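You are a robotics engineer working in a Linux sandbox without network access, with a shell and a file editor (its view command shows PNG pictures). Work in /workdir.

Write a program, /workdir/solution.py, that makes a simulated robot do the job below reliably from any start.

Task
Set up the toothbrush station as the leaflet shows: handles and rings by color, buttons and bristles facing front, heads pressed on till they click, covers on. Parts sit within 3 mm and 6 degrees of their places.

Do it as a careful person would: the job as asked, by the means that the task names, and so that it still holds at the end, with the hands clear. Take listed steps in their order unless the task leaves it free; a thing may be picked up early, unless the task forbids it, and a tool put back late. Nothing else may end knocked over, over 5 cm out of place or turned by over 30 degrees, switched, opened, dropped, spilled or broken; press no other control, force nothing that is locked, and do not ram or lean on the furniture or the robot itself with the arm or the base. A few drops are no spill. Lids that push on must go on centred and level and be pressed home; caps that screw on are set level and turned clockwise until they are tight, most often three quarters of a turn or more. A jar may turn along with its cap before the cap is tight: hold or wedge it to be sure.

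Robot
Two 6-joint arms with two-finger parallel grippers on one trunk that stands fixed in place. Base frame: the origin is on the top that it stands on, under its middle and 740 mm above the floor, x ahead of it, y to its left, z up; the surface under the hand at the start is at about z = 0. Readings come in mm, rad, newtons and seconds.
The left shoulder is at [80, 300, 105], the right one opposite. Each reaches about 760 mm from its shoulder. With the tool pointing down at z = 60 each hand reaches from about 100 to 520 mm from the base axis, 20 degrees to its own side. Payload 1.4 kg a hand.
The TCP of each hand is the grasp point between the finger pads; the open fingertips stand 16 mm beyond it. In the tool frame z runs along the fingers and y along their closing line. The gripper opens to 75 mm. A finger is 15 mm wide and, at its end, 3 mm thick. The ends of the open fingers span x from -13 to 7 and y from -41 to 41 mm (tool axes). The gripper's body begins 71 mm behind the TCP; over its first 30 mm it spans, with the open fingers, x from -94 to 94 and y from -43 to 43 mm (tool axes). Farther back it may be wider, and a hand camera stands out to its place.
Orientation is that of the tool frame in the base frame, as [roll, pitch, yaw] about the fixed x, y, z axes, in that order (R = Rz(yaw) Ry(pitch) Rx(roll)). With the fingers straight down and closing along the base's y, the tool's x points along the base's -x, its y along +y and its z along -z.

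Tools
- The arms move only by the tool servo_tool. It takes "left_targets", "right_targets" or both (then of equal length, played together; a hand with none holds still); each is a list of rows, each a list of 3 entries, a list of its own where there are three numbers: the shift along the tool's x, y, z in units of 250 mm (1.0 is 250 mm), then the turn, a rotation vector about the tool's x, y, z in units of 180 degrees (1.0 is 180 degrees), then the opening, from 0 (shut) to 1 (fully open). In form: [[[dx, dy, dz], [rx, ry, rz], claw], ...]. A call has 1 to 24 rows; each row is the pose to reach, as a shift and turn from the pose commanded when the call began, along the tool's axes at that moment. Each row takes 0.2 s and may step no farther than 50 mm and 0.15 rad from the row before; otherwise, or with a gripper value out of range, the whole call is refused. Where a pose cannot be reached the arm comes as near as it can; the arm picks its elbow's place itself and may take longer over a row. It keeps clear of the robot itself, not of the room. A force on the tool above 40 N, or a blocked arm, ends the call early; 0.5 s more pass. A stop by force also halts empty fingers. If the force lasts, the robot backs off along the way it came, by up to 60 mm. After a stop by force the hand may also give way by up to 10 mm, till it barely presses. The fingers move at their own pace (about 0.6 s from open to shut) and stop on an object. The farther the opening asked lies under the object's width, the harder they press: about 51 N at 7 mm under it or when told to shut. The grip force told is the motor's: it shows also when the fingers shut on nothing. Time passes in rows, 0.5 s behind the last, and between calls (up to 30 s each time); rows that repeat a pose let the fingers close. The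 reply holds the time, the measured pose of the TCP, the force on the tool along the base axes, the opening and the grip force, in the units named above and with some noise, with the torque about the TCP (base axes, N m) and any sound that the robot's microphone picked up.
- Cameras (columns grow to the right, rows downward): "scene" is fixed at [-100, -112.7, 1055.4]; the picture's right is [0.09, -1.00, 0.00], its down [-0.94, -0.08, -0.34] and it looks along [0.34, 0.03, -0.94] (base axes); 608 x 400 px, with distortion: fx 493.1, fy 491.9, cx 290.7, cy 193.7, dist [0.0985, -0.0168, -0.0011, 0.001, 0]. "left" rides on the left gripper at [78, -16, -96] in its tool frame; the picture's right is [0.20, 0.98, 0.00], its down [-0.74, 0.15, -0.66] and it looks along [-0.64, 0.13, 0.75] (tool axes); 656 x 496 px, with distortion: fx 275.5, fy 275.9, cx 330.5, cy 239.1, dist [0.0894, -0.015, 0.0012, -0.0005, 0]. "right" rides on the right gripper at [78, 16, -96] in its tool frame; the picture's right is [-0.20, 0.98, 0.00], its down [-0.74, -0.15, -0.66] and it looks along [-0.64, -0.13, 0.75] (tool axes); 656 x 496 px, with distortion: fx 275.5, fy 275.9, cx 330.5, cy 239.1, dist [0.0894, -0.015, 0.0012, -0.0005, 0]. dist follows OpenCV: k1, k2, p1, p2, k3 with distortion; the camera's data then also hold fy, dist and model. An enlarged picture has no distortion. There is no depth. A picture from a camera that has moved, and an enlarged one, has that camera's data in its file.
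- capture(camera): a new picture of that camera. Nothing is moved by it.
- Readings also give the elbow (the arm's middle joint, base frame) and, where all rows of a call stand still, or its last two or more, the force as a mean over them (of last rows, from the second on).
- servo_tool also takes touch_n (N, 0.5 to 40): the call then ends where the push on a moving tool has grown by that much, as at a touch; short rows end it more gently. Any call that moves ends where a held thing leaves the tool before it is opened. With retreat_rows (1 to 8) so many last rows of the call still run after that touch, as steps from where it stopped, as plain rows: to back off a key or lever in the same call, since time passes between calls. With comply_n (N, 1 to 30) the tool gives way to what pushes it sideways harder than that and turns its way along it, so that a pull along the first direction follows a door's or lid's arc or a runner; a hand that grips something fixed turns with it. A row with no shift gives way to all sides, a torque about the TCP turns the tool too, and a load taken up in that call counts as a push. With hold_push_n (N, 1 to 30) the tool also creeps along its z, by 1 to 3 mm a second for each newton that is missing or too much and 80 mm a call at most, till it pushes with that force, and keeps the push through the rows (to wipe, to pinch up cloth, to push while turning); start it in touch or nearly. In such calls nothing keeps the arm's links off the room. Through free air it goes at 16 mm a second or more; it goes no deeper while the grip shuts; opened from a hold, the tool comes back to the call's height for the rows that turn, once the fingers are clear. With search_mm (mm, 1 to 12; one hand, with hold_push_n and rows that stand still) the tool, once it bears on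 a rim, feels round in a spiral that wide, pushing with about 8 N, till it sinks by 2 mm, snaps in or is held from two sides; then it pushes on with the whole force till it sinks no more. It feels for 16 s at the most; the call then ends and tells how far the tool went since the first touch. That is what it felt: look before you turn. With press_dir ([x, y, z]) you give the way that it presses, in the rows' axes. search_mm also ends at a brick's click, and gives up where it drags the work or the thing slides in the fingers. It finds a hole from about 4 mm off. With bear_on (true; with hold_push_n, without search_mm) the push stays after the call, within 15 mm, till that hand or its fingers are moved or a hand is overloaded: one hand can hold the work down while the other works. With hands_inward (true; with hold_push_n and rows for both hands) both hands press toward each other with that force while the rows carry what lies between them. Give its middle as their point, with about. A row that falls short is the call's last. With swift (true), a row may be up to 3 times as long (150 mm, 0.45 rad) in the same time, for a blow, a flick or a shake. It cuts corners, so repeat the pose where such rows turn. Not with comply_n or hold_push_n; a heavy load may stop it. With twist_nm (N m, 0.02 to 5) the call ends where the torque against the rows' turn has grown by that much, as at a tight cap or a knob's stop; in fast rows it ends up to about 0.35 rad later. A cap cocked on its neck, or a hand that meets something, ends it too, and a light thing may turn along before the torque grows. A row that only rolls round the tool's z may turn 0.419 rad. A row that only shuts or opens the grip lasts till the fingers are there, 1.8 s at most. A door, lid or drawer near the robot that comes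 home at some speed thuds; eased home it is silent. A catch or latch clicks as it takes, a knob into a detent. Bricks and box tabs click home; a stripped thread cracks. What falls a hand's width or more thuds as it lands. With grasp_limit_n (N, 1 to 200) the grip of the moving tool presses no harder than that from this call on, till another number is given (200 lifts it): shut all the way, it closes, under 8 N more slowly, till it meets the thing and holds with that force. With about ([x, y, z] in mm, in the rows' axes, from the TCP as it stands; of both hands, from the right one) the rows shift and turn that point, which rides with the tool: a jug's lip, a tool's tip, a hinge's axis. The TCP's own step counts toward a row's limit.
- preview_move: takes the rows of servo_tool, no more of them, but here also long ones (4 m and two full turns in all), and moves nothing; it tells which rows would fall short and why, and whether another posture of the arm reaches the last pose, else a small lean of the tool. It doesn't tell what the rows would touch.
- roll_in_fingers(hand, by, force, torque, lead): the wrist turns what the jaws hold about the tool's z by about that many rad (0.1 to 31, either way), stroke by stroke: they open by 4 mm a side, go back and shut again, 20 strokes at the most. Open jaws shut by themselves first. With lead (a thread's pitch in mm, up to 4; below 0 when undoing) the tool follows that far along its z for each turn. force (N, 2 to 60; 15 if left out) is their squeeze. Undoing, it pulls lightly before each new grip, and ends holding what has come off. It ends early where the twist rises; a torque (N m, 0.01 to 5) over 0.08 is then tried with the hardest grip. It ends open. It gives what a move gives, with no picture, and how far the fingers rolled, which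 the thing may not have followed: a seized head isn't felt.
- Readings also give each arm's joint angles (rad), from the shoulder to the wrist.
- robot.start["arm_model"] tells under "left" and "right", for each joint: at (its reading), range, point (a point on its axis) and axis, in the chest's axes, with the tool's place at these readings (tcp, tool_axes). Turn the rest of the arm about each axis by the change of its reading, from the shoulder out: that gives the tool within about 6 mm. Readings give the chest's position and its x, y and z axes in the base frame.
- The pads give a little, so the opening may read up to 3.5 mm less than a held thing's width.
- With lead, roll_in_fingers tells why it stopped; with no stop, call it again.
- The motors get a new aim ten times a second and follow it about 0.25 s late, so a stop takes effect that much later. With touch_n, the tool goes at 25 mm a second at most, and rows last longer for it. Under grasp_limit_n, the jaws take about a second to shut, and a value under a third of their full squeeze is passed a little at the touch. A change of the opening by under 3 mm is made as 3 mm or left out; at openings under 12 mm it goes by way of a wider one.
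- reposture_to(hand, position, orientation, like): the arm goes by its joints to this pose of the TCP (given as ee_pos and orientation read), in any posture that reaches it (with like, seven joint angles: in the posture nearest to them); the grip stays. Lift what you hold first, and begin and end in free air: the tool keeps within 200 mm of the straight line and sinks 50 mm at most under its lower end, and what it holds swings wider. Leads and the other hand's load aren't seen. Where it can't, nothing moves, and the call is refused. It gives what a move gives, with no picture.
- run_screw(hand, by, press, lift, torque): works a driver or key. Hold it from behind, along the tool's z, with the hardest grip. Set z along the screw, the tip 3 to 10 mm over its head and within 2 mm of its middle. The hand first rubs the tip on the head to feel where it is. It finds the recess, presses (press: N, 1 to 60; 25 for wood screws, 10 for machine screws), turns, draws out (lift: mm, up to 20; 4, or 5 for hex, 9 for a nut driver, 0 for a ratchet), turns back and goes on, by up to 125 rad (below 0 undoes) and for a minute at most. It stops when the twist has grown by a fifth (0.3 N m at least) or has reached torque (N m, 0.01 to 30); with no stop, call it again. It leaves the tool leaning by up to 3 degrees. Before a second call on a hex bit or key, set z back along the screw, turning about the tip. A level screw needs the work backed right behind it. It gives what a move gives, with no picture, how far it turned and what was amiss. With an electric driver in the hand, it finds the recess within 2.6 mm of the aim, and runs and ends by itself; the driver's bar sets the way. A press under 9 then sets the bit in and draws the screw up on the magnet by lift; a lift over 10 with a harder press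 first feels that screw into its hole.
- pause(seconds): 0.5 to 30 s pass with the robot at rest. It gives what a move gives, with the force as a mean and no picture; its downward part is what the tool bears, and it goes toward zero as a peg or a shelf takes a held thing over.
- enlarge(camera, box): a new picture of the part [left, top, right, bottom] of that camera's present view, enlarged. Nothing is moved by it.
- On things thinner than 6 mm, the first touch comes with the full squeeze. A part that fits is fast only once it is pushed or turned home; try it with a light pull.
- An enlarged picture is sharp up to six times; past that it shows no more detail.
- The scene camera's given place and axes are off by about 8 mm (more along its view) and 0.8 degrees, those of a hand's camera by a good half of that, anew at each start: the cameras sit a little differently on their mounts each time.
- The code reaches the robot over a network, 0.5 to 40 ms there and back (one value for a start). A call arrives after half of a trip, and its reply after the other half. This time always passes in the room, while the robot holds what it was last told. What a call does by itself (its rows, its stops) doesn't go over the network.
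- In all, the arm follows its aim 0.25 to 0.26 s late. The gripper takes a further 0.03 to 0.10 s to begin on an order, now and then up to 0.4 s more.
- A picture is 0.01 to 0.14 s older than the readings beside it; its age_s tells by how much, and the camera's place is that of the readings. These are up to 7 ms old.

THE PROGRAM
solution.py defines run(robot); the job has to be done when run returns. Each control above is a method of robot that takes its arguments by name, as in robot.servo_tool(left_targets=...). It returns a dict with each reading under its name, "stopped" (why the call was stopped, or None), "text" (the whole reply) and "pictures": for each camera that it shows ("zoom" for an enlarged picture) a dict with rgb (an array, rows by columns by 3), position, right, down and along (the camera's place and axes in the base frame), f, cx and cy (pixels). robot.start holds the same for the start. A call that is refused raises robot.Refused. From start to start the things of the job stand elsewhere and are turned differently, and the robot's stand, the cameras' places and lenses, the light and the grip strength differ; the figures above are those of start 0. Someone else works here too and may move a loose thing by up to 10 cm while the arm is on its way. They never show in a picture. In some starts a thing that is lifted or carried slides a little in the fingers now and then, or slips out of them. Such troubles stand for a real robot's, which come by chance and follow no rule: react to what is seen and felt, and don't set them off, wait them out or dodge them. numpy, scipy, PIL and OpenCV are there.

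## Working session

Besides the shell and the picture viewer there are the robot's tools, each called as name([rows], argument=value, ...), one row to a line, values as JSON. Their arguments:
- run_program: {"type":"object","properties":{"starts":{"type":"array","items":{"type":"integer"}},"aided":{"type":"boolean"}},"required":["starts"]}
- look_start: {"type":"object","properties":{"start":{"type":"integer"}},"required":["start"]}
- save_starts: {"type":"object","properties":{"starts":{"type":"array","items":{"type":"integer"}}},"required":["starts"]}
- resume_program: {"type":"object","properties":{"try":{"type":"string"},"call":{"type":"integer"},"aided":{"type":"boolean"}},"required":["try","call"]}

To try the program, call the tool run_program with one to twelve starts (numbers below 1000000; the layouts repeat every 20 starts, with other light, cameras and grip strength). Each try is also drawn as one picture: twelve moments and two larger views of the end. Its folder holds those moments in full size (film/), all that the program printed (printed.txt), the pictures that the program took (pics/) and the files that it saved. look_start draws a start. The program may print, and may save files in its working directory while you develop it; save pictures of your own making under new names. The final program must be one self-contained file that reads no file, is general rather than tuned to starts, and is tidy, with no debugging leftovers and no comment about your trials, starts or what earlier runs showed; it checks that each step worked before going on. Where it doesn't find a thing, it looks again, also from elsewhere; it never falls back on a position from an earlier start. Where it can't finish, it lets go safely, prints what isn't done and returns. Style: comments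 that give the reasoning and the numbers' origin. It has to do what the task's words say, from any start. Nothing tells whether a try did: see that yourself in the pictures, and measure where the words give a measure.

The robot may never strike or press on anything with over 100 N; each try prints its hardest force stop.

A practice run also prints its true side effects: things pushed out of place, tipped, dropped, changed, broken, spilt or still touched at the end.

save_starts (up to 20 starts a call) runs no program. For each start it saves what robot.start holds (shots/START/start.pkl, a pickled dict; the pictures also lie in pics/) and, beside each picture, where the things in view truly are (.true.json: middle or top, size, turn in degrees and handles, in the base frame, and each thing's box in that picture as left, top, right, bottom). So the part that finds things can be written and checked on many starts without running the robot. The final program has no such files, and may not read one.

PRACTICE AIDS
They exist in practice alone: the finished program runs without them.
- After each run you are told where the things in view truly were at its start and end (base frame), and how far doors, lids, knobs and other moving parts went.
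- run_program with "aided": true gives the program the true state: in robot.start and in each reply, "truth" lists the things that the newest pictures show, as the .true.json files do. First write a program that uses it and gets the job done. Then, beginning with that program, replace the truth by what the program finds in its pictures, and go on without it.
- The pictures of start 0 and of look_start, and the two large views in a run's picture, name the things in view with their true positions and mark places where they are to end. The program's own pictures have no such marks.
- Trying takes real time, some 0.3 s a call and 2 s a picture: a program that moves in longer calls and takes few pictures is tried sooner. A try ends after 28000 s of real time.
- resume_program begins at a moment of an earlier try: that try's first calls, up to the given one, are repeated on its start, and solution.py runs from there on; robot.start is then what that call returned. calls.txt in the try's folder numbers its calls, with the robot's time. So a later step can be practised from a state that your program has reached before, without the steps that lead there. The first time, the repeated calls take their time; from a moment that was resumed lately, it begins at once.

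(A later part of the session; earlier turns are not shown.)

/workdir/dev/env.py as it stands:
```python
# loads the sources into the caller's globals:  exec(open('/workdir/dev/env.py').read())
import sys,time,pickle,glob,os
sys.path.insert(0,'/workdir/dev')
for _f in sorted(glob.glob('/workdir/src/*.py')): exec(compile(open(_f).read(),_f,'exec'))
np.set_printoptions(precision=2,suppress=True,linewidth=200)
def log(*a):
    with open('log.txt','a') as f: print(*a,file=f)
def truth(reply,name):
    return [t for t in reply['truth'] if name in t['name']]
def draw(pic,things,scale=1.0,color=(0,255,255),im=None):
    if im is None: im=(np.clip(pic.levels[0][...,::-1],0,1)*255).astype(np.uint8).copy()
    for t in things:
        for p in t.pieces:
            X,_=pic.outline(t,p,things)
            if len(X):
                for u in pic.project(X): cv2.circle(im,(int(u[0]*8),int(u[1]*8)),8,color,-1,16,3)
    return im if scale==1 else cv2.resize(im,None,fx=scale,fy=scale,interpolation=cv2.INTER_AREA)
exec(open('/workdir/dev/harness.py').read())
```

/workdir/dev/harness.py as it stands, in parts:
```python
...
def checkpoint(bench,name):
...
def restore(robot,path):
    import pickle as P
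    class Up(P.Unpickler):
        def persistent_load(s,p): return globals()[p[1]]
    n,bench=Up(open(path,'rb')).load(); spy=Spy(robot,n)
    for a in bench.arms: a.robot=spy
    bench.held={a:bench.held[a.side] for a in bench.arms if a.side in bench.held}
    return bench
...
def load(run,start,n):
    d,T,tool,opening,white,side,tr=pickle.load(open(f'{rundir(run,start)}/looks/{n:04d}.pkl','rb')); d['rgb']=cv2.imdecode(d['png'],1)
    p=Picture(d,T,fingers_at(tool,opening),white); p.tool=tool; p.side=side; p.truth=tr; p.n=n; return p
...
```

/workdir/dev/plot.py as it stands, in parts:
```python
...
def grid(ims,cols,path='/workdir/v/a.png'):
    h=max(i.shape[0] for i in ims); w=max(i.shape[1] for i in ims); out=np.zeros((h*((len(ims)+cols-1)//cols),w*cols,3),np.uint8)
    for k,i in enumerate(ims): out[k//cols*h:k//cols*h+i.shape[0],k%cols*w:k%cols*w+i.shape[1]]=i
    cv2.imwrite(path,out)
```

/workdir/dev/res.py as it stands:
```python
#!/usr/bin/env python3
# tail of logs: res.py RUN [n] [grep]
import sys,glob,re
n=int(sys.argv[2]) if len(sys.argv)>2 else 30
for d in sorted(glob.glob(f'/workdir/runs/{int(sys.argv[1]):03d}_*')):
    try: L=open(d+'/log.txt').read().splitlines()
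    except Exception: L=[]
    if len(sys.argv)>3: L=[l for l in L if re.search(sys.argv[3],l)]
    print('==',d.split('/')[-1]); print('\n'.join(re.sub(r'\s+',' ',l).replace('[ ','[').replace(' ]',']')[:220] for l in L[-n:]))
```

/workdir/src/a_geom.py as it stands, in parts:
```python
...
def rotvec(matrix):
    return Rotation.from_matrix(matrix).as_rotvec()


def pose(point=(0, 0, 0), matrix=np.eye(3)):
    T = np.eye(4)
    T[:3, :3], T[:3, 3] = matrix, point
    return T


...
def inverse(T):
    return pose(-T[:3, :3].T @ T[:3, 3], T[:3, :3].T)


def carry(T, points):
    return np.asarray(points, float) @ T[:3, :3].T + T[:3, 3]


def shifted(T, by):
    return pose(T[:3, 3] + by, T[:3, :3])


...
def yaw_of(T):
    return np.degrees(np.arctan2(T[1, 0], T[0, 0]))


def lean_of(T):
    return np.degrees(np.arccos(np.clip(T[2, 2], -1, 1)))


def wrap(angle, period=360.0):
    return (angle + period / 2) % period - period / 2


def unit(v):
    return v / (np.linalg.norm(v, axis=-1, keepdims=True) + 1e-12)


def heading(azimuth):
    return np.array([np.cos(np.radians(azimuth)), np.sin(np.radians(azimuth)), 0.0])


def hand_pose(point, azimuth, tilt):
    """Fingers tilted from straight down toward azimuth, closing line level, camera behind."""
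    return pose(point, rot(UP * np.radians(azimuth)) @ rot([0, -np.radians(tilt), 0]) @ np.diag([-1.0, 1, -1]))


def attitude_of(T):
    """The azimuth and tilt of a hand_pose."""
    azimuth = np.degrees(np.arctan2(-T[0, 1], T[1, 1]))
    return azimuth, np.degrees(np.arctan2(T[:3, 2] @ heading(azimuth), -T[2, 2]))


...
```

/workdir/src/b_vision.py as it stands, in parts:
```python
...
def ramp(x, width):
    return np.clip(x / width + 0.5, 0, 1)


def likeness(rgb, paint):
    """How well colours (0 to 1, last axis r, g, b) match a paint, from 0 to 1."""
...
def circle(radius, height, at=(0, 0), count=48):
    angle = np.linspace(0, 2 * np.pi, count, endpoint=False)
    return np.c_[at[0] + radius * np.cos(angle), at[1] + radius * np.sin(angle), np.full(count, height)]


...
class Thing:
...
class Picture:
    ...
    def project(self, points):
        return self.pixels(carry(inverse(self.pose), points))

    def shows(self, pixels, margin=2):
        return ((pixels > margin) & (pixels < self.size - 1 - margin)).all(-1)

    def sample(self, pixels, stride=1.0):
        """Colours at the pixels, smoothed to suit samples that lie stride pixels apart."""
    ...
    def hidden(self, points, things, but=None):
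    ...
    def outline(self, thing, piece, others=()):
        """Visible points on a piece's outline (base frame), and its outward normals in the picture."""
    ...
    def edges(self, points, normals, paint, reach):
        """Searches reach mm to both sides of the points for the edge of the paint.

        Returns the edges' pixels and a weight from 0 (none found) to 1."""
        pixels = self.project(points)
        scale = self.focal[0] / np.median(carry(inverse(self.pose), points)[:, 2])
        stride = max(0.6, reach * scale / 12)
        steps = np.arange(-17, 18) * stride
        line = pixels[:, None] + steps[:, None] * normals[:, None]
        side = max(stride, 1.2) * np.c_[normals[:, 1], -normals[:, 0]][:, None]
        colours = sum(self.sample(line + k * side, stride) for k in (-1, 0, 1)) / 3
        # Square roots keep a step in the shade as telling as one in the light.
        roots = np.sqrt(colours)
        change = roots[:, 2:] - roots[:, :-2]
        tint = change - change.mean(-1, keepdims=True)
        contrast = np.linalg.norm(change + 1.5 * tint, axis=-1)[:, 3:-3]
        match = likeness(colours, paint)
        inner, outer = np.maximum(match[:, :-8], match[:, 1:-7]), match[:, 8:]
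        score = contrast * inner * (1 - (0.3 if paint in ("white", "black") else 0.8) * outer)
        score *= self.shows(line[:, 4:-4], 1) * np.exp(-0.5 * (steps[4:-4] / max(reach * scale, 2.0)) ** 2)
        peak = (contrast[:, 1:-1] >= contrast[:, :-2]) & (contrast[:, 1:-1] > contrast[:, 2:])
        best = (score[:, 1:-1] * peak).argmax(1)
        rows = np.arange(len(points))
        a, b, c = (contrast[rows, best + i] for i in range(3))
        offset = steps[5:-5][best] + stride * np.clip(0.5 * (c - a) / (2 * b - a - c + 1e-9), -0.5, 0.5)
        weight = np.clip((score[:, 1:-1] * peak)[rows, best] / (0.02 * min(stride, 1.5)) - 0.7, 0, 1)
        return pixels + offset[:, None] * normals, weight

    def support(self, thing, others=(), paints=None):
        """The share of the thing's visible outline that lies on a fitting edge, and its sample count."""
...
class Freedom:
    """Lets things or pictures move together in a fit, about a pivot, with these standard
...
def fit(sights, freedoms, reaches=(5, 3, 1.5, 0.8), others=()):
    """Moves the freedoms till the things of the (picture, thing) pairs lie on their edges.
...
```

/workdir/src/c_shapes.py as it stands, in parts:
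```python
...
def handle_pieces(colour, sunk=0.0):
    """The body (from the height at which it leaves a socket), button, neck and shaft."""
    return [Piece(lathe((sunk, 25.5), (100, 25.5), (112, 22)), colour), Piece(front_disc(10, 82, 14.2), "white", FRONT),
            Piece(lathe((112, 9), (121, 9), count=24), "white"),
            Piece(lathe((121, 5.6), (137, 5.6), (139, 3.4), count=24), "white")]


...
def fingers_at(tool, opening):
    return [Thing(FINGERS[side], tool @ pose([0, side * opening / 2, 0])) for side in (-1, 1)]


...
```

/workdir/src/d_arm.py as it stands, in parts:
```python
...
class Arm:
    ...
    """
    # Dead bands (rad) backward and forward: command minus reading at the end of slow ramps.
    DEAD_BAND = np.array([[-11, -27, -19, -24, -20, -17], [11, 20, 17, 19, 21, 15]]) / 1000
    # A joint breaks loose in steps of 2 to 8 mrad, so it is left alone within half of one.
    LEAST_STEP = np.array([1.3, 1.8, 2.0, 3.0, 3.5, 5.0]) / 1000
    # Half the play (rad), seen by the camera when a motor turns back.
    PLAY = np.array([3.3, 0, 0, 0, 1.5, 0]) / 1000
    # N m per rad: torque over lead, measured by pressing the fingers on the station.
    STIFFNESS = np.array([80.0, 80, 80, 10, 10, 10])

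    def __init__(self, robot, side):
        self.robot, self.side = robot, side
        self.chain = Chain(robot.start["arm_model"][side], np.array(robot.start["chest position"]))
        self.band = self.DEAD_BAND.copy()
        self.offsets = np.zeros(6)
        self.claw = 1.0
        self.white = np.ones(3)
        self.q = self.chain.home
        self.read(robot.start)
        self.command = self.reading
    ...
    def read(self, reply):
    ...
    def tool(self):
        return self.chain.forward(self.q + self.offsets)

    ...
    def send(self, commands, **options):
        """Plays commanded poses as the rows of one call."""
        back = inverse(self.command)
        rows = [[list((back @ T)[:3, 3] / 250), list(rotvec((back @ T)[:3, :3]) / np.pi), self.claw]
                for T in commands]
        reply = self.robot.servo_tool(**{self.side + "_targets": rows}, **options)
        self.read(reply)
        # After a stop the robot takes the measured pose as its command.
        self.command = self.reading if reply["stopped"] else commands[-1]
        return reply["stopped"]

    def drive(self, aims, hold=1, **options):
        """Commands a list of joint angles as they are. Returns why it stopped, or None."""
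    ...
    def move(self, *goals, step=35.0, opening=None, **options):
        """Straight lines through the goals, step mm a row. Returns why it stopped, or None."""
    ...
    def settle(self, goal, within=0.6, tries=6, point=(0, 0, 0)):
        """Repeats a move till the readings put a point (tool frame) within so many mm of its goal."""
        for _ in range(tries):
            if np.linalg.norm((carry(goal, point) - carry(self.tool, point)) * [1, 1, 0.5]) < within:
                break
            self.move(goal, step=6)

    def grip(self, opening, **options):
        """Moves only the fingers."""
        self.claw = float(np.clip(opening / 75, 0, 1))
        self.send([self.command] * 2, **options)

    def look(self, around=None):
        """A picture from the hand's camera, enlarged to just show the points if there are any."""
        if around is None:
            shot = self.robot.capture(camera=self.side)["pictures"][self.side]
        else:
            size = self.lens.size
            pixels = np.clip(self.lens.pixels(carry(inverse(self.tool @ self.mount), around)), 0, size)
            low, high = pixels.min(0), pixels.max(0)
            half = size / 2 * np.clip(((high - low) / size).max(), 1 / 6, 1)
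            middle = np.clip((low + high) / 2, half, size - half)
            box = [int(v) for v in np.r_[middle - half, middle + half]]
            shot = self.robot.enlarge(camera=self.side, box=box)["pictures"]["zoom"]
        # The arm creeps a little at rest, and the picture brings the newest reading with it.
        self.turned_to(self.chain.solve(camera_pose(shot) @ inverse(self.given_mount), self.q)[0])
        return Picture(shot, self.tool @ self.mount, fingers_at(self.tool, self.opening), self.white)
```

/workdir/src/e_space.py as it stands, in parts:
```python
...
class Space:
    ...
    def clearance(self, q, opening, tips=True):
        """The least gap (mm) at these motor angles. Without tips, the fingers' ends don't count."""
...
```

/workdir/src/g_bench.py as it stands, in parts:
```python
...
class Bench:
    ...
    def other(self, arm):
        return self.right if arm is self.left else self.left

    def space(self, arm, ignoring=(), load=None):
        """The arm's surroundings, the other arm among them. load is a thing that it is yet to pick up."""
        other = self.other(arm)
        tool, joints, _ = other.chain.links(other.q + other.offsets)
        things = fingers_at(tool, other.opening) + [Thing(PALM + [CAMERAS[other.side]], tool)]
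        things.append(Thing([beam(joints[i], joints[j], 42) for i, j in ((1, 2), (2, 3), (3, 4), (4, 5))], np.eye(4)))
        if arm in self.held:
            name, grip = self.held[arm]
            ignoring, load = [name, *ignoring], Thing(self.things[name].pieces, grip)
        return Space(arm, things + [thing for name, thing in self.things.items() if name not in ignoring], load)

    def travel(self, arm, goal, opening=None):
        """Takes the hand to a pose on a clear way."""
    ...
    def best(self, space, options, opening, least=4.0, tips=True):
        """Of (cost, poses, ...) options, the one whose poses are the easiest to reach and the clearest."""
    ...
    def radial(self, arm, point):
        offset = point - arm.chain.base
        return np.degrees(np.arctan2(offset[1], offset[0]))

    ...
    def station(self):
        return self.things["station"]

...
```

```bash
cd /workdir
cat > src/i_moves.py <<'E'


# ----------------------------------------------------------------------------------------------
# Taking a part and bringing it over its place
# ----------------------------------------------------------------------------------------------
def cube(middle, half):
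    return middle + half * np.array(list(itertools.product((-1, 1), repeat=3)))


def extent(thing, margin=0.0):
    corners = np.vstack([piece.corners for piece in thing.pieces])
    low, high = corners.min(0) - margin, corners.max(0) + margin
    return carry(thing.pose, cube((low + high) / 2, (high - low) / 2))


def neighbours(bench, name):
    """The things that may hide the named one."""
    return [thing for other, thing in bench.things.items()
            if other != name and any(piece.paint for piece in thing.pieces)]


def examine(bench, arm, name, doubt, turn=5.0):
    """Refines the pose of a thing that stands within doubt mm of where it is thought to be."""
    thing = bench.things[name]
    picture = arm.look(extent(thing, doubt))
    seen, others = Thing(thing.pieces, thing.pose), neighbours(bench, name)
    sd = fit([(picture, seen)], [Freedom(seen, (doubt, doubt, 2), (0.7, 0.7, turn))],
        [reach for reach in (10, 7, 4) if reach <= doubt] + [2.5, 1.5, 0.8, 0.6], others)
    log('  examine',name,seen.pose[:3,3],round(yaw_of(seen.pose),1),round(lean_of(seen.pose),1),'moved',seen.pose[:3,3]-thing.pose[:3,3],picture.support(seen, others),sd[0],picture.n)
    if picture.support(seen, others)[0] < 0.6:
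        return False
    thing.pose = seen.pose
    return True


def watch(bench, points, working):
    """Posts the right camera where it sees the points aslant to the left hand's pose working."""
    arm, middle = bench.right, points.mean(0)
    hand = fingers_at(working, 45) + [Thing(PALM + [CAMERAS["left"]], working)]
    blockers = hand + [thing for thing in neighbours(bench, None)
                       if np.linalg.norm((thing.pose[:3, 3] - middle)[:2]) > 30 and thing is not bench.station]
    facing = attitude_of(working)[0]

    def serves(T):
        lens = copy.copy(arm.lens)
        lens.pose, lens.hand = T @ arm.mount, fingers_at(T, 75) + [Thing(PALM, T)]
        sight = middle - lens.eye
        aslant = abs(wrap(np.degrees(np.arctan2(sight[1], sight[0])) - facing, 180))
        return (aslant > 28 and np.linalg.norm(sight) < 360 and lens.shows(lens.project(points), 40).all()
                and not lens.hidden(points, blockers).any())

    space = bench.space(arm, extra=hand + [Thing(PALM, shifted(working, 45 * UP))])
    if arm.correction is not None and serves(arm.tool) and space.clearance(arm.q, 75) > 15:
        return True
    options = []
    for aslant, rise, distance, tilt, turn in itertools.product(
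            (45, -45, 35, -35, 55, -55), (22, 32), (260, 300, 340), (20, 32, 44), (0, -25, 25)):
        azimuth = facing + 180 + aslant
        eye = middle + distance * (np.sin(np.radians(rise)) * UP - np.cos(np.radians(rise)) * heading(azimuth))
        T = hand_pose(eye, azimuth + turn, tilt) @ pose(-arm.mount[:3, 3])
        if abs(wrap(azimuth + turn - bench.radial(arm, T[:3, 3]))) < 100 and serves(T):
            options.append((abs(abs(aslant) - 45) / 40 + (distance - 260) / 200 + (rise - 22) / 50 + abs(turn) / 250, [T]))
    choice = bench.best(space, options, 75, least=15)
    log('  post',len(options),choice and (choice[0],choice[1][0][:3,3],attitude_of(choice[1][0])))
    if choice is None:
        bench.travel(arm, RIGHT_PARK, 75)
        return False
    bench.travel(arm, choice[1][0], 75)
    # The two arms disagree by some millimetres: the station, as the left one knows it, settles that.
    picture = arm.look(extent(bench.station, 15))
    before = picture.pose
    fit([(picture, bench.station)], [Freedom(picture, 8, 1, middle)], (10, 7, 4, 2, 1, 1), neighbours(bench, "station"))
    arm.correction = picture.pose @ inverse(before)
    log('  correction',carry(arm.correction,middle)-middle,np.degrees(rotvec(arm.correction[:3,:3])),picture.support(bench.station,neighbours(bench,"station")),picture.n)
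    return True


def measure(bench, name, targets, points, doubt=2.0, second=True):
    """Finds the held part and the things under it in enlarged pictures of the points."""
    arm = bench.left
    pictures = [arm.look(points)]
    part, under = bench.things[name], [bench.things[target] for target in targets]
    part.pose = arm.tool @ bench.held[arm][1]
    middle = points.mean(0)
    freedoms = [Freedom(part, 0.7, 0.7, arm.tool[:3, 3]), Freedom(under, doubt, 0.5, middle)]
    if second:
        pictures.append(bench.right.look(points))
        pictures[1].hand += pictures[0].hand
        freedoms.append(Freedom(pictures[1], doubt, 0.3, middle))
        before = pictures[1].pose
    sd = fit([(picture, thing) for picture in pictures for thing in [part] + under], freedoms,
        [reach for reach in (6, 4) if reach <= 1.5 * doubt] + [2.5, 1.5, 0.8, 0.6], neighbours(bench, None))
    if second:
        bench.right.correction = pictures[1].pose @ inverse(before) @ bench.right.correction
    bench.held[arm] = name, inverse(arm.tool) @ part.pose
    log('  measure',[f.moved[:3] for f in freedoms],np.degrees(freedoms[0].moved[3:]),[round(p.support(t,neighbours(bench,None))[0],2) for p in pictures for t in [part]+under],pictures[0].n)
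E
python - <<'E'
import re
p='/workdir/src/g_bench.py'; s=open(p).read()
s=s.replace('def space(self, arm, ignoring=(), load=None):','def space(self, arm, ignoring=(), load=None, extra=()):')
s=s.replace("things = fingers_at(tool, other.opening) + [Thing(PALM + [CAMERAS[other.side]], tool)]","things = fingers_at(tool, other.opening) + [Thing(PALM + [CAMERAS[other.side]], tool), *extra]")
open(p,'w').write(s)
p='/workdir/src/d_arm.py'; s=open(p).read()
s=s.replace('''    STIFFNESS = np.array([80.0, 80, 80, 10, 10, 10])
''','''    STIFFNESS = np.array([80.0, 80, 80, 10, 10, 10])
    # While the arm stands still, its pictures can be moved into the other arm's frame by this pose.
    correction = None
''')
s=s.replace('''        self.read(reply)
        # After a stop''','''        self.read(reply)
        self.correction = None
        # After a stop''')
s=s.replace('''        if around is None:
            shot''','''        correction = np.eye(4) if self.correction is None else self.correction
        if around is None:
            shot''')
s=s.replace("carry(inverse(self.tool @ self.mount), around)","carry(inverse(correction @ self.tool @ self.mount), around)")
s=s.replace("return Picture(shot, self.tool @ self.mount, fingers_at(self.tool, self.opening), self.white)","tool = correction @ self.tool\n        return Picture(shot, tool @ self.mount, fingers_at(tool, self.opening), self.white)")
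open(p,'w').write(s)
E
cat > solution.py <<'E'
exec(open('/workdir/dev/env.py').read())
@guarded
def run(robot):
    bench=restore(robot,'/workdir/runs/012_start0/setup.ckpt')
    L=bench.left; spy=L.robot
    def tr(name):
        t=[t for t in spy.seen if name in t['name']]
        return t and {k:v for k,v in t[0].items() if k in('middle','centre','turn','yaw','tilt')}
    for colour in ('blue','orange'):
        name=colour+' handle'; thing=bench.things[name]
        seat=lambda: bench.station.pose@pose(SOCKETS[colour]-28*UP)
        opts=[]
        for tilt in (30,35,25,40,45):
            for turn in (0,10,-10,20,-20):
                g=hand_pose([0,0,80],90+turn,tilt)
                opts.append((abs(tilt-30)/30+abs(turn)/25,[thing.pose@g,shifted(thing.pose@g,50*UP),seat()@g,shifted(seat()@g,45*UP)],g))
        c=bench.best(bench.space(L,[name]),opts,45); grip=c[2]; log(name,c[0],attitude_of(grip))
        pts=cube(carry(bench.station.pose,SOCKETS[colour]),np.array([20,20,10]))+10*UP
        bench.travel(L,thing.pose@grip@pose([0,0,-75]),50)
        examine(bench,L,name,10)
        L.move(thing.pose@grip@pose([0,0,-8]),step=15)
        examine(bench,L,name,3)
        L.settle(thing.pose@grip,0.8); log('settled',(thing.pose@grip)[:3,3]-L.tool[:3,3],np.degrees(gap(thing.pose@grip,L.tool)[1]))
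        L.grip(0); log('opening',L.opening,L.reply['left_gripper_force'])
        bench.held[L]=name,inverse(L.tool)@thing.pose
        L.move(shifted(L.tool,35*UP),step=8)
        thing.pose=L.tool@bench.held[L][1]; thing.pieces=handle_pieces(colour)
        examine(bench,L,name,3); bench.held[L]=name,inverse(L.tool)@thing.pose; log(tr(colour+' brush'))
        watch(bench,pts,seat()@grip)
        goal=lambda h: shifted(seat(),h*UP)@inverse(bench.held[L][1])
        bench.travel(L,goal(28+20))
        for h,d in ((20,4),(4,2),(3,1.5),(3,1.5)):
            if h<20: L.settle(goal(28+h),0.4,point=bench.held[L][1][:3,3])
            measure(bench,name,['station'],pts,d)
            rel=inverse(seat())@thing.pose
            log('rel',rel[:3,3],np.degrees(rotvec(rel[:3,:3])),tr(colour+' brush'),tr('station'))
        for h in (20,10,0,-6):
            L.move(goal(h),step=4); rel=inverse(seat())@L.tool@bench.held[L][1]; log('down',h,rel[:3,3],L.force)
        L.look(pts); bench.right.look(pts)
        L.drive([L.motors]); L.grip(45)
        thing.pose=L.tool@bench.held.pop(L)[1]; thing.pieces=handle_pieces(colour,30)
        L.move(L.tool@pose([0,0,-70]),step=15)
        examine(bench,L,name,3); rel=inverse(seat())@thing.pose
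        log('rel',rel[:3,3],np.degrees(rotvec(rel[:3,:3])),tr(colour+' brush'),tr('station'))
    checkpoint(bench,'two')
E
python -c "
exec(open('/workdir/solution.py').read())
import json;print(json.load(open(glob.glob('shots/0/pics/*scene.true.json')[0]))[0] if glob.glob('shots/0/pics/*scene.true.json') else os.listdir('shots/0'))" | cut -c1-600
```

```text
Traceback (most recent call last):
  File "<string>", line 3, in <module>
    import json;print(json.load(open(glob.glob('shots/0/pics/*scene.true.json')[0]))[0] if glob.glob('shots/0/pics/*scene.true.json') else os.listdir('shots/0'))
                      ~~~~~~~~~~~~~~~~~~~~~~~~~~~~~~~~~~~~~~~~~~~~~~~~~~~~~~~~~~~~~~^^^
KeyError: 0
```

resume_program(try="012_start0", call=53, aided=true)

```text
start 0: the program ran to its end; ended at 212 s after 98 calls; force stops 0; side effects: none; picture: runs/013_start0/film.png
truly, at the start (base frame, mm): toothbrush station middle [306.0, -97.0, 18.0], turned -84.0 degrees; drip insert middle [236.0, -435.0, 12.0], turned -101.0 degrees; rinsing tumbler middle [318.0, -518.0, 40.0], turned -101.0 degrees; travel toothpaste middle [345.0, -385.0, 47.0], turned -101.0 degrees; floss pot middle [332.0, -450.0, 21.0], turned -101.0 degrees; blue brush handle middle [403.0, 160.0, 74.0], turned -90.0 degrees; blue name ring middle [282.0, 220.0, 9.0], turned -90.0 degrees; bristle cover middle [222.0, 265.0, 19.0], turned 28.0 degrees; pink brush handle middle [403.0, 280.0, 74.0], turned -90.0 degrees; pink name ring middle [282.0, 100.0, 9.0], turned -90.0 degrees; bristle cover middle [225.0, 220.0, 19.0], turned -90.0 degrees; green brush handle middle [403.0, 100.0, 74.0], turned -90.0 degrees; green name ring middle [282.0, 280.0, 9.0], turned -90.0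 degrees; bristle cover middle [225.0, 160.0, 19.0], turned -90.0 degrees; orange brush handle middle [403.0, 220.0, 74.0], turned -90.0 degrees; orange name ring middle [282.0, 160.0, 9.0], turned -90.0 degrees
truly, at the end (base frame, mm): toothbrush station middle [209.0, -20.0, 18.0], turned 179.0 degrees; drip insert middle [236.0, -435.0, 12.0], turned -101.0 degrees; rinsing tumbler middle [318.0, -518.0, 40.0], turned -101.0 degrees; travel toothpaste middle [345.0, -385.0, 47.0], turned -101.0 degrees; floss pot middle [332.0, -450.0, 21.0], turned -101.0 degrees; blue brush handle middle [304.0, -61.0, 82.0], turned 177.0 degrees; blue name ring middle [282.0, 220.0, 9.0], turned -90.0 degrees; bristle cover middle [222.0, 265.0, 19.0], turned 28.0 degrees; pink brush handle middle [403.0, 280.0, 74.0], turned -90.0 degrees; pink name ring middle [282.0, 100.0, 9.0], turned -90.0 degrees; bristle cover middle [225.0, 220.0, 19.0], turned -90.0 degrees; green brush handle middle [403.0, 100.0, 74.0], turned -90.0 degrees; green name ring middle [282.0, 280.0, 9.0], turned -90.0 degrees; bristle cover middle [225.0, 160.0, 19.0], turned -90.0 degrees; orange brush handle middle [113.0, -57.0, 82.0], turned 177.0 degrees; orange name ring middle [282.0, 160.0, 9.0], turned -90.0 degrees
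```

```bash
cd /workdir; python dev/res.py 13 70
```

```text
== 013_start0
blue handle 0.0 (np.float64(90.0), np.float64(29.999999999999996))
 examine blue handle [413.09 163.98 3.28] -88.8 0.6 moved [3. -0.82 -1.33] (0.5374708771705627, 230) [0.9 0.32 0.5 0.18 0.56 1.52] 55
 examine blue handle [407.78 163.34 6.21] -91.4 0.7 moved [-2.32 -1.46 1.6] (0.21521176397800446, 254) [0.8 0.86 0.17 0.42 0.59 2.35] 57
settled [-0.3 0.08 -0.15] 0.2576695614681286
opening 24.9 51.1
 examine blue handle [408.35 165.69 33.52] -86.6 1.1 moved [1.48 -1.13 -0.7] (0.3792126178741455, 204) [1.55 0.57 0.32 0.27 0.62 1.3] 62
{'centre': [401.0, 164.0, 103.0], 'yaw': -90.0, 'tilt': 2}
 post 124 (0.2, array([251.08, -140.48, 170.29]), (np.float64(43.941367642401275), np.float64(44.0)))
 correction [-0.39 -0.67 -1.01] [-0.27 -0.22 0.22] (0.8826815485954285, 179) 64
 measure [array([-0.42, -0.87, 0.7]), array([0.05, 0.02, 0.93]), array([0.12, 0.52, 0.49])] [-1.1 0.53 -0.02] [0.11, 1.0, 0.0, 0.93] 67
rel [-0.32 4.28 51.72] [1.35 -0.34 -0.01] {'centre': [304.0, -67.0, 127.0], 'yaw': 177.0, 'tilt': 0} {'centre': [209.0, -20.0, 18.0], 'yaw': 179.0, 'tilt': 0}
 measure [array([-0.2 , -0.43, -0.81]), array([-0.47, 0.24, 0.38]), array([-0.46, 0.37, 0.34])] [-0.52 0.21 -0.] [0.35, 0.99, 0.13, 0.84] 75
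rel [0.3 1.55 29.52] [0.56 -0.46 0.2] {'centre': [304.0, -64.0, 106.0], 'yaw': 177.0, 'tilt': 2} {'centre': [209.0, -20.0, 18.0], 'yaw': 179.0, 'tilt': 0}
 measure [array([0.03, -0.2 , -0.43]), array([0.47, 0.16, -0.18]), array([0.59, -0.55, -0.04])] [-0.2 -0.09 -0.01] [0.26, 1.0, 0.16, 0.93] 83
rel [-1.13 0.8 31.31] [0.16 0.37 -0.02] {'centre': [304.0, -64.0, 108.0], 'yaw': 177.0, 'tilt': 2} {'centre': [209.0, -20.0, 18.0], 'yaw': 179.0, 'tilt': 0}
 measure [array([0.06, -0.14, -0.39]), array([0.47, 0.04, 0.5]), array([0.27, 0.27, 0.5])] [-0.17 -0.14 -0.] [0.24, 0.99, 0.17, 0.87] 91
rel [-0.6 0.44 30.16] [0.01 0.34 -0.12] {'centre': [303.0, -64.0, 107.0], 'yaw': 177.0, 'tilt': 3} {'centre': [209.0, -20.0, 18.0], 'yaw': 179.0, 'tilt': 0}
down 20 [0.49 0.48 21.7] [2.5 -3.6 0.9]
down 10 [1.17 0.73 10.05] [0.5 -1.4 0.5]
down 0 [-0.02 1.48 4.37] [-0.2 -1.1 5.8]
down -6 [-0.07 1.69 4.03] [0.9 1.3 10.8]
 examine blue handle [317.61 -59.91 13.38] 178.6 1.4 moved [1.07 1.53 -0.85] (0.6534233093261719, 266) [0.3 1.01 0.46 0.58 0.15 1.2] 102
rel [-0.72 0.01 3.75] [1.05 0.29 0.27] {'centre': [304.0, -61.0, 82.0], 'yaw': 177.0, 'tilt': 0} {'centre': [209.0, -20.0, 18.0], 'yaw': 179.0, 'tilt': 0}
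orange handle 0.0 (np.float64(90.0), np.float64(29.999999999999996))
 examine orange handle [411.89 224.33 2.69] -88.7 0.6 moved [-2.06 0.54 -1.21] (0.6387805938720703, 233) [1.04 0.32 0.47 0.19 0.59 1.49] 104
 examine orange handle [412.59 222. 2.45] -87.7 0.7 moved [0.7 -2.33 -0.24] (0.6500886082649231, 248) [0.84 0.23 0.34 0.14 0.54 0.93] 106
settled [0.08 -0.41 -0.47] 0.17876105550511295
opening 24.9 50.5
 examine orange handle [412.45 223.34 35.52] -87.2 1.0 moved [1.27 0.97 0.05] (0.45184019207954407, 219) [0.81 0.25 0.27 0.2 0.49 1.65] 111
{'centre': [402.0, 220.0, 107.0], 'yaw': -90.0, 'tilt': 1}
 post 149 (0.1, array([265.2 , -113.72, 130.76]), (np.float64(108.36771341003418), np.float64(44.0)))
 correction [1.43 0.66 1.04] [0.08 -0.23 -0.46] (0.9202898740768433, 276) 113
 measure [array([0.32, -0.6 , 0.71]), array([0.21, -2.33, 1.73]), array([0.33, -1.68, 1.45])] [-0.68 -0.43 -0.] [0.22, 1.0, 0.68, 0.99] 116
rel [-0.45 -1.19 50.31] [1.21 0.89 -0.47] {'centre': [112.0, -54.0, 128.0], 'yaw': 176.0, 'tilt': 1} {'centre': [209.0, -20.0, 18.0], 'yaw': 179.0, 'tilt': 0}
 measure [array([-0.02, -0.14, 0.11]), array([-1.07, -0.25, 0.42]), array([-0.78, -0.49, 0.77])] [-0.09 -0.13 -0.01] [0.35, 0.99, 0.55, 1.0] 124
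rel [-1.64 0.33 32.15] [0.24 0.31 -0.2] {'centre': [113.0, -57.0, 110.0], 'yaw': 177.0, 'tilt': 1} {'centre': [209.0, -20.0, 18.0], 'yaw': 179.0, 'tilt': 0}
 measure [array([0.06, -0.11, 0.03]), array([0.56, 0.28, -0.29]), array([0.52, 0.32, -0.29])] [0.01 -0.25 0.] [0.35, 0.99, 0.64, 0.99] 132
rel [-0.83 -0.34 30.22] [-0.25 0.46 -0.04] {'centre': [112.0, -56.0, 108.0], 'yaw': 177.0, 'tilt': 1} {'centre': [209.0, -20.0, 18.0], 'yaw': 179.0, 'tilt': 0}
 measure [array([-0.11, -0.03, -0.01]), array([-0.06, 0.47, -0.34]), array([0.08, 0.37, -0.35])] [0.07 0.04 -0.] [0.5, 0.99, 0.64, 0.99] 140
rel [0.85 -0.45 30.08] [-0.3 -0.11 -0.26] {'centre': [111.0, -56.0, 107.0], 'yaw': 177.0, 'tilt': 1} {'centre': [209.0, -20.0, 18.0], 'yaw': 179.0, 'tilt': 0}
down 20 [0.21 1.42 22.29] [1. -3.6 1.7]
down 10 [-0.21 1.3 9.36] [0.3 -0.1 1.7]
down 0 [-0.02 1.73 4.3] [0.6 0.6 6.5]
down -6 [-0.22 2.96 4.17] [0.9 0.5 12.8]
 examine orange handle [125.84 -57.68 14.29] 177.2 1.1 moved [1.62 1.17 -0.92] (0.6878600120544434, 261) [0.27 0.9 0.37 0.62 0.15 1.22] 151
rel [-1.45 1.41 3.92] [0.89 0.21 -1.58] {'centre': [113.0, -57.0, 82.0], 'yaw': 177.0, 'tilt': 0} {'centre': [209.0, -20.0, 18.0], 'yaw': 179.0, 'tilt': 0}
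CHECKPOINT two call 151
```

```bash
cd /workdir; cat > dev/t.py <<'E'
exec(open('/workdir/dev/env.py').read())
from plot import grid
ims=[]
for n in (55,57,62,91,92,102):
    p=load(13,0,n); im=draw(p,[]); cv2.putText(im,str(n),(5,20),0,.6,(0,255,255)); ims.append(cv2.resize(im,(600,454)))
grid(ims,3)
E
python dev/t.py && echo ok
```

```text
ok
```

View /workdir/v/a.png

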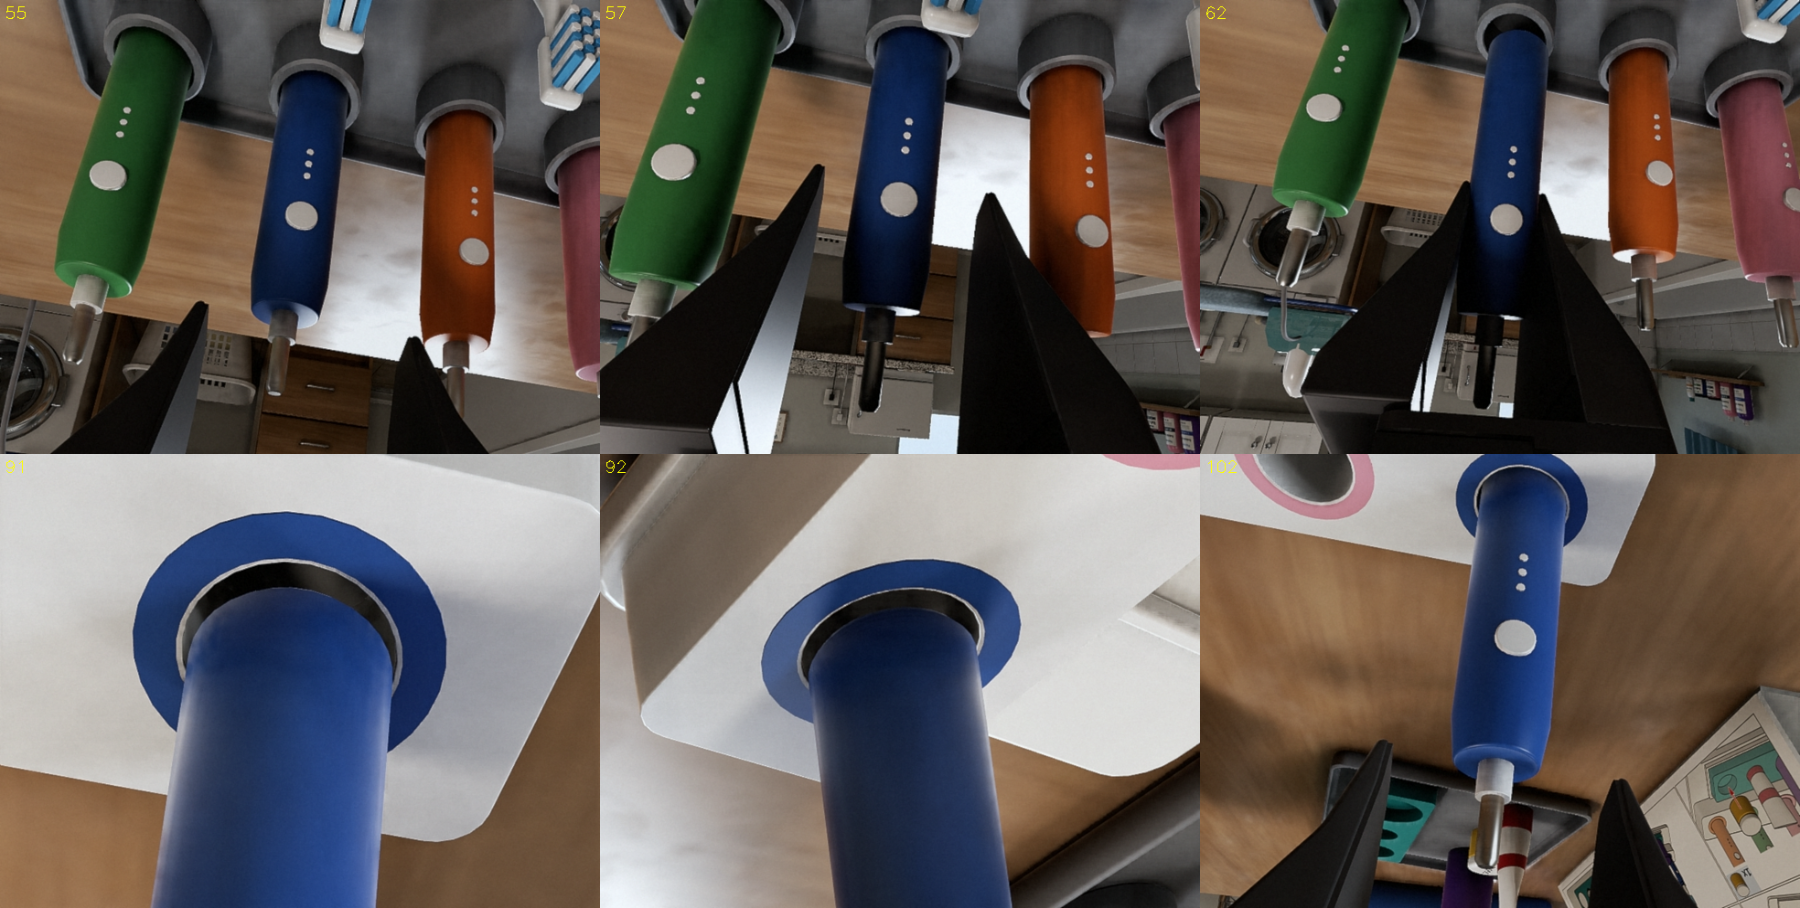

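```bash
cd /workdir; python - <<'E'
p='/workdir/src/b_vision.py'; s=open(p).read()
old=s[s.index("        match = likeness(colours, paint)\n"):s.index("        score *= self.shows(line[:, 4:-4], 1)")]
new='''        match = likeness(colours, paint)
        inner, outer = np.maximum(match[:, :-8], match[:, 1:-7]), match[:, 8:]
        # A glossy rim is pale and a shaded one has no colour left: paint 2 mm farther in, or darkness, counts too.
        deep = likeness(self.sample(line[:, 4:-4] - 2 * scale * normals[:, None], stride), paint)
        dark = ramp(0.1 - colours[:, 1:-7].max(-1), 0.06)
        inner = np.maximum(inner, np.maximum(0.7 * deep, 0.4 * dark))
        score = contrast * inner * (1 - (0.3 if paint in ("white", "black") else 0.7) * outer)
'''
s=s.replace(old,new)
open(p,'w').write(s)
E
cat >> dev/env.py <<'E'
def overlay(pic,things,others=(),reach=1.0):
    im=(np.clip(pic.levels[0][...,::-1],0,1)**0.7*255).astype(np.uint8).copy()
    for t in things:
        for p in t.pieces:
            if not p.paint: continue
            X,N=pic.outline(t,p,list(things)+list(others))
            if len(X):
                f,w=pic.edges(X,N,p.paint,reach)
                for u,v,k in zip(pic.project(X),f,w):
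                    good=k>0.5 and np.linalg.norm(u-v)<1+0.3*pic.focal[0]/np.linalg.norm(X[0]-pic.eye)
                    cv2.circle(im,(int(u[0]*8),int(u[1]*8)),10,(0,255,0) if good else (0,255,255) if k>0.5 else (0,0,255),-1,16,3)
    return im
def profile(pic,T,hs,r0,span=4,px=12):
    """rectified picture of the plane through the axis facing the camera (x right, h up)"""
    away=unit((T[:3,3]-pic.eye)-T[:3,2]*((T[:3,3]-pic.eye)@T[:3,2])); side=np.cross(away,T[:3,2])
    xs=np.arange(-r0-span,r0+span,1/px); H=np.arange(hs[1],hs[0],-1/px)
    P=T[:3,3]+xs[None,:,None]*side+H[:,None,None]*T[:3,2]
    im=(np.clip(pic.sample(pic.project(P))[...,::-1],0,1)**0.7*255).astype(np.uint8).copy()
    for h in range(int(np.ceil(hs[0])),int(hs[1])+1):
        y=int((hs[1]-h)*px); cv2.line(im,(0,y),(10 if h%5 else 22,y),(0,255,255),1)
        if h%5==0: cv2.putText(im,str(h),(24,y+4),0,.4,(0,255,255))
    for x in range(-int(r0+span),int(r0+span)+1):
        u=int((x+r0+span)*px); cv2.line(im,(u,0),(u,8 if x%5 else 18),(0,255,255),1)
    return im
E
cat > dev/t.py <<'E'
exec(open('/workdir/dev/env.py').read())
from plot import grid
b=restore(type('R',(),dict(start={},Refused=None))(),'/workdir/runs/013_start0/two.ckpt')
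ims=[]
for n,c in ((102,'blue'),(151,'orange')):
    p=load(13,0,n); h=Thing(handle_pieces(c,26),b.things[c+' handle'].pose); st=Thing(STATION,b.station.pose)
    fit([(p,h),(p,st)],[Freedom(h,3,(1,1,5)),Freedom(st,5,1)],(5,3,1.5,.8,.6),[h,st])
    rel=inverse(st.pose@pose(SOCKETS[c]))@h.pose; print(rel[:3,3],np.degrees(rotvec(rel[:3,:3])),p.support(h,[st]),p.support(st,[h]))
    ims.append(overlay(p,[h,st])); ims.append(profile(p,h.pose,(98,142),13,px=11))
for n,c in ((92,'blue'),(141,'orange')):
    p=load(13,0,n); st=Thing(STATION,b.station.pose)
    h=Thing(handle_pieces(c,0),st.pose@pose(SOCKETS[c]+2*UP))
    fit([(p,st)],[Freedom(st,8,.3,carry(st.pose,SOCKETS[c]))],(8,5,3,1.5,.8,.6),[h]); h.pose=st.pose@pose(SOCKETS[c]+2*UP)
    fit([(p,h)],[Freedom(h,(1,1,.1),1)],(3,1.5,.8,.6),[h]); print(p.support(h,[st]))
    ims.append(profile(p,h.pose,(-10,34),13,px=11))
W=np.hstack([cv2.copyMakeBorder(i,0,500-i.shape[0],0,0,0) for i in ims[:3]]); W2=np.hstack([cv2.copyMakeBorder(i,0,500-i.shape[0],0,0,0) for i in ims[3:]])
grid([W,W2],1)
E
python dev/t.py
```

```text
[ -0.75  -2.03 -22.51] [ 0.42  0.35 -0.34] (0.6830188632011414, 265) (0.9719626307487488, 214)
[ -1.05   1.03 -23.23] [ 0.63  0.25 -0.96] (0.7612492442131042, 260) (0.9898989796638489, 297)
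(0.46808510638297873, 47)
(0.6363636363636364, 44)Traceback (most recent call last):
  File "/workdir/dev/t.py", line 16, in <module>
    W=np.hstack([cv2.copyMakeBorder(i,0,500-i.shape[0],0,0,0) for i in ims[:3]]); W2=np.hstack([cv2.copyMakeBorder(i,0,500-i.shape[0],0,0,0) for i in ims[3:]])
                 ~~~~~~~~~~~~~~~~~~^^^^^^^^^^^^^^^^^^^^^^^^^^
cv2.error: OpenCV(4.12.0) /io/opencv/modules/core/src/copy.cpp:1160: error: (-215:Assertion failed) top >= 0 && bottom >= 0 && left >= 0 && right >= 0 && _src.dims() <= 2 in function 'copyMakeBorder'
```

```bash
cd /workdir; cat >> dev/plot.py <<'E'
def rows(*rs,path='/workdir/v/a.png'):
    out=[]
    for r in rs:
        h=max(i.shape[0] for i in r); out.append(np.hstack([cv2.copyMakeBorder(i,0,h-i.shape[0],0,2,0) for i in r]))
    w=max(i.shape[1] for i in out); cv2.imwrite(path,np.vstack([cv2.copyMakeBorder(i,0,2,0,w-i.shape[1],0) for i in out]))
E
sed -i 's/^from plot import grid/from plot import */; /^W=np/d; s/^grid(\[W,W2\],1)/rows(ims[:3],ims[3:])/' dev/t.py; python dev/t.py >/dev/null && echo ok
```

```text
ok
```

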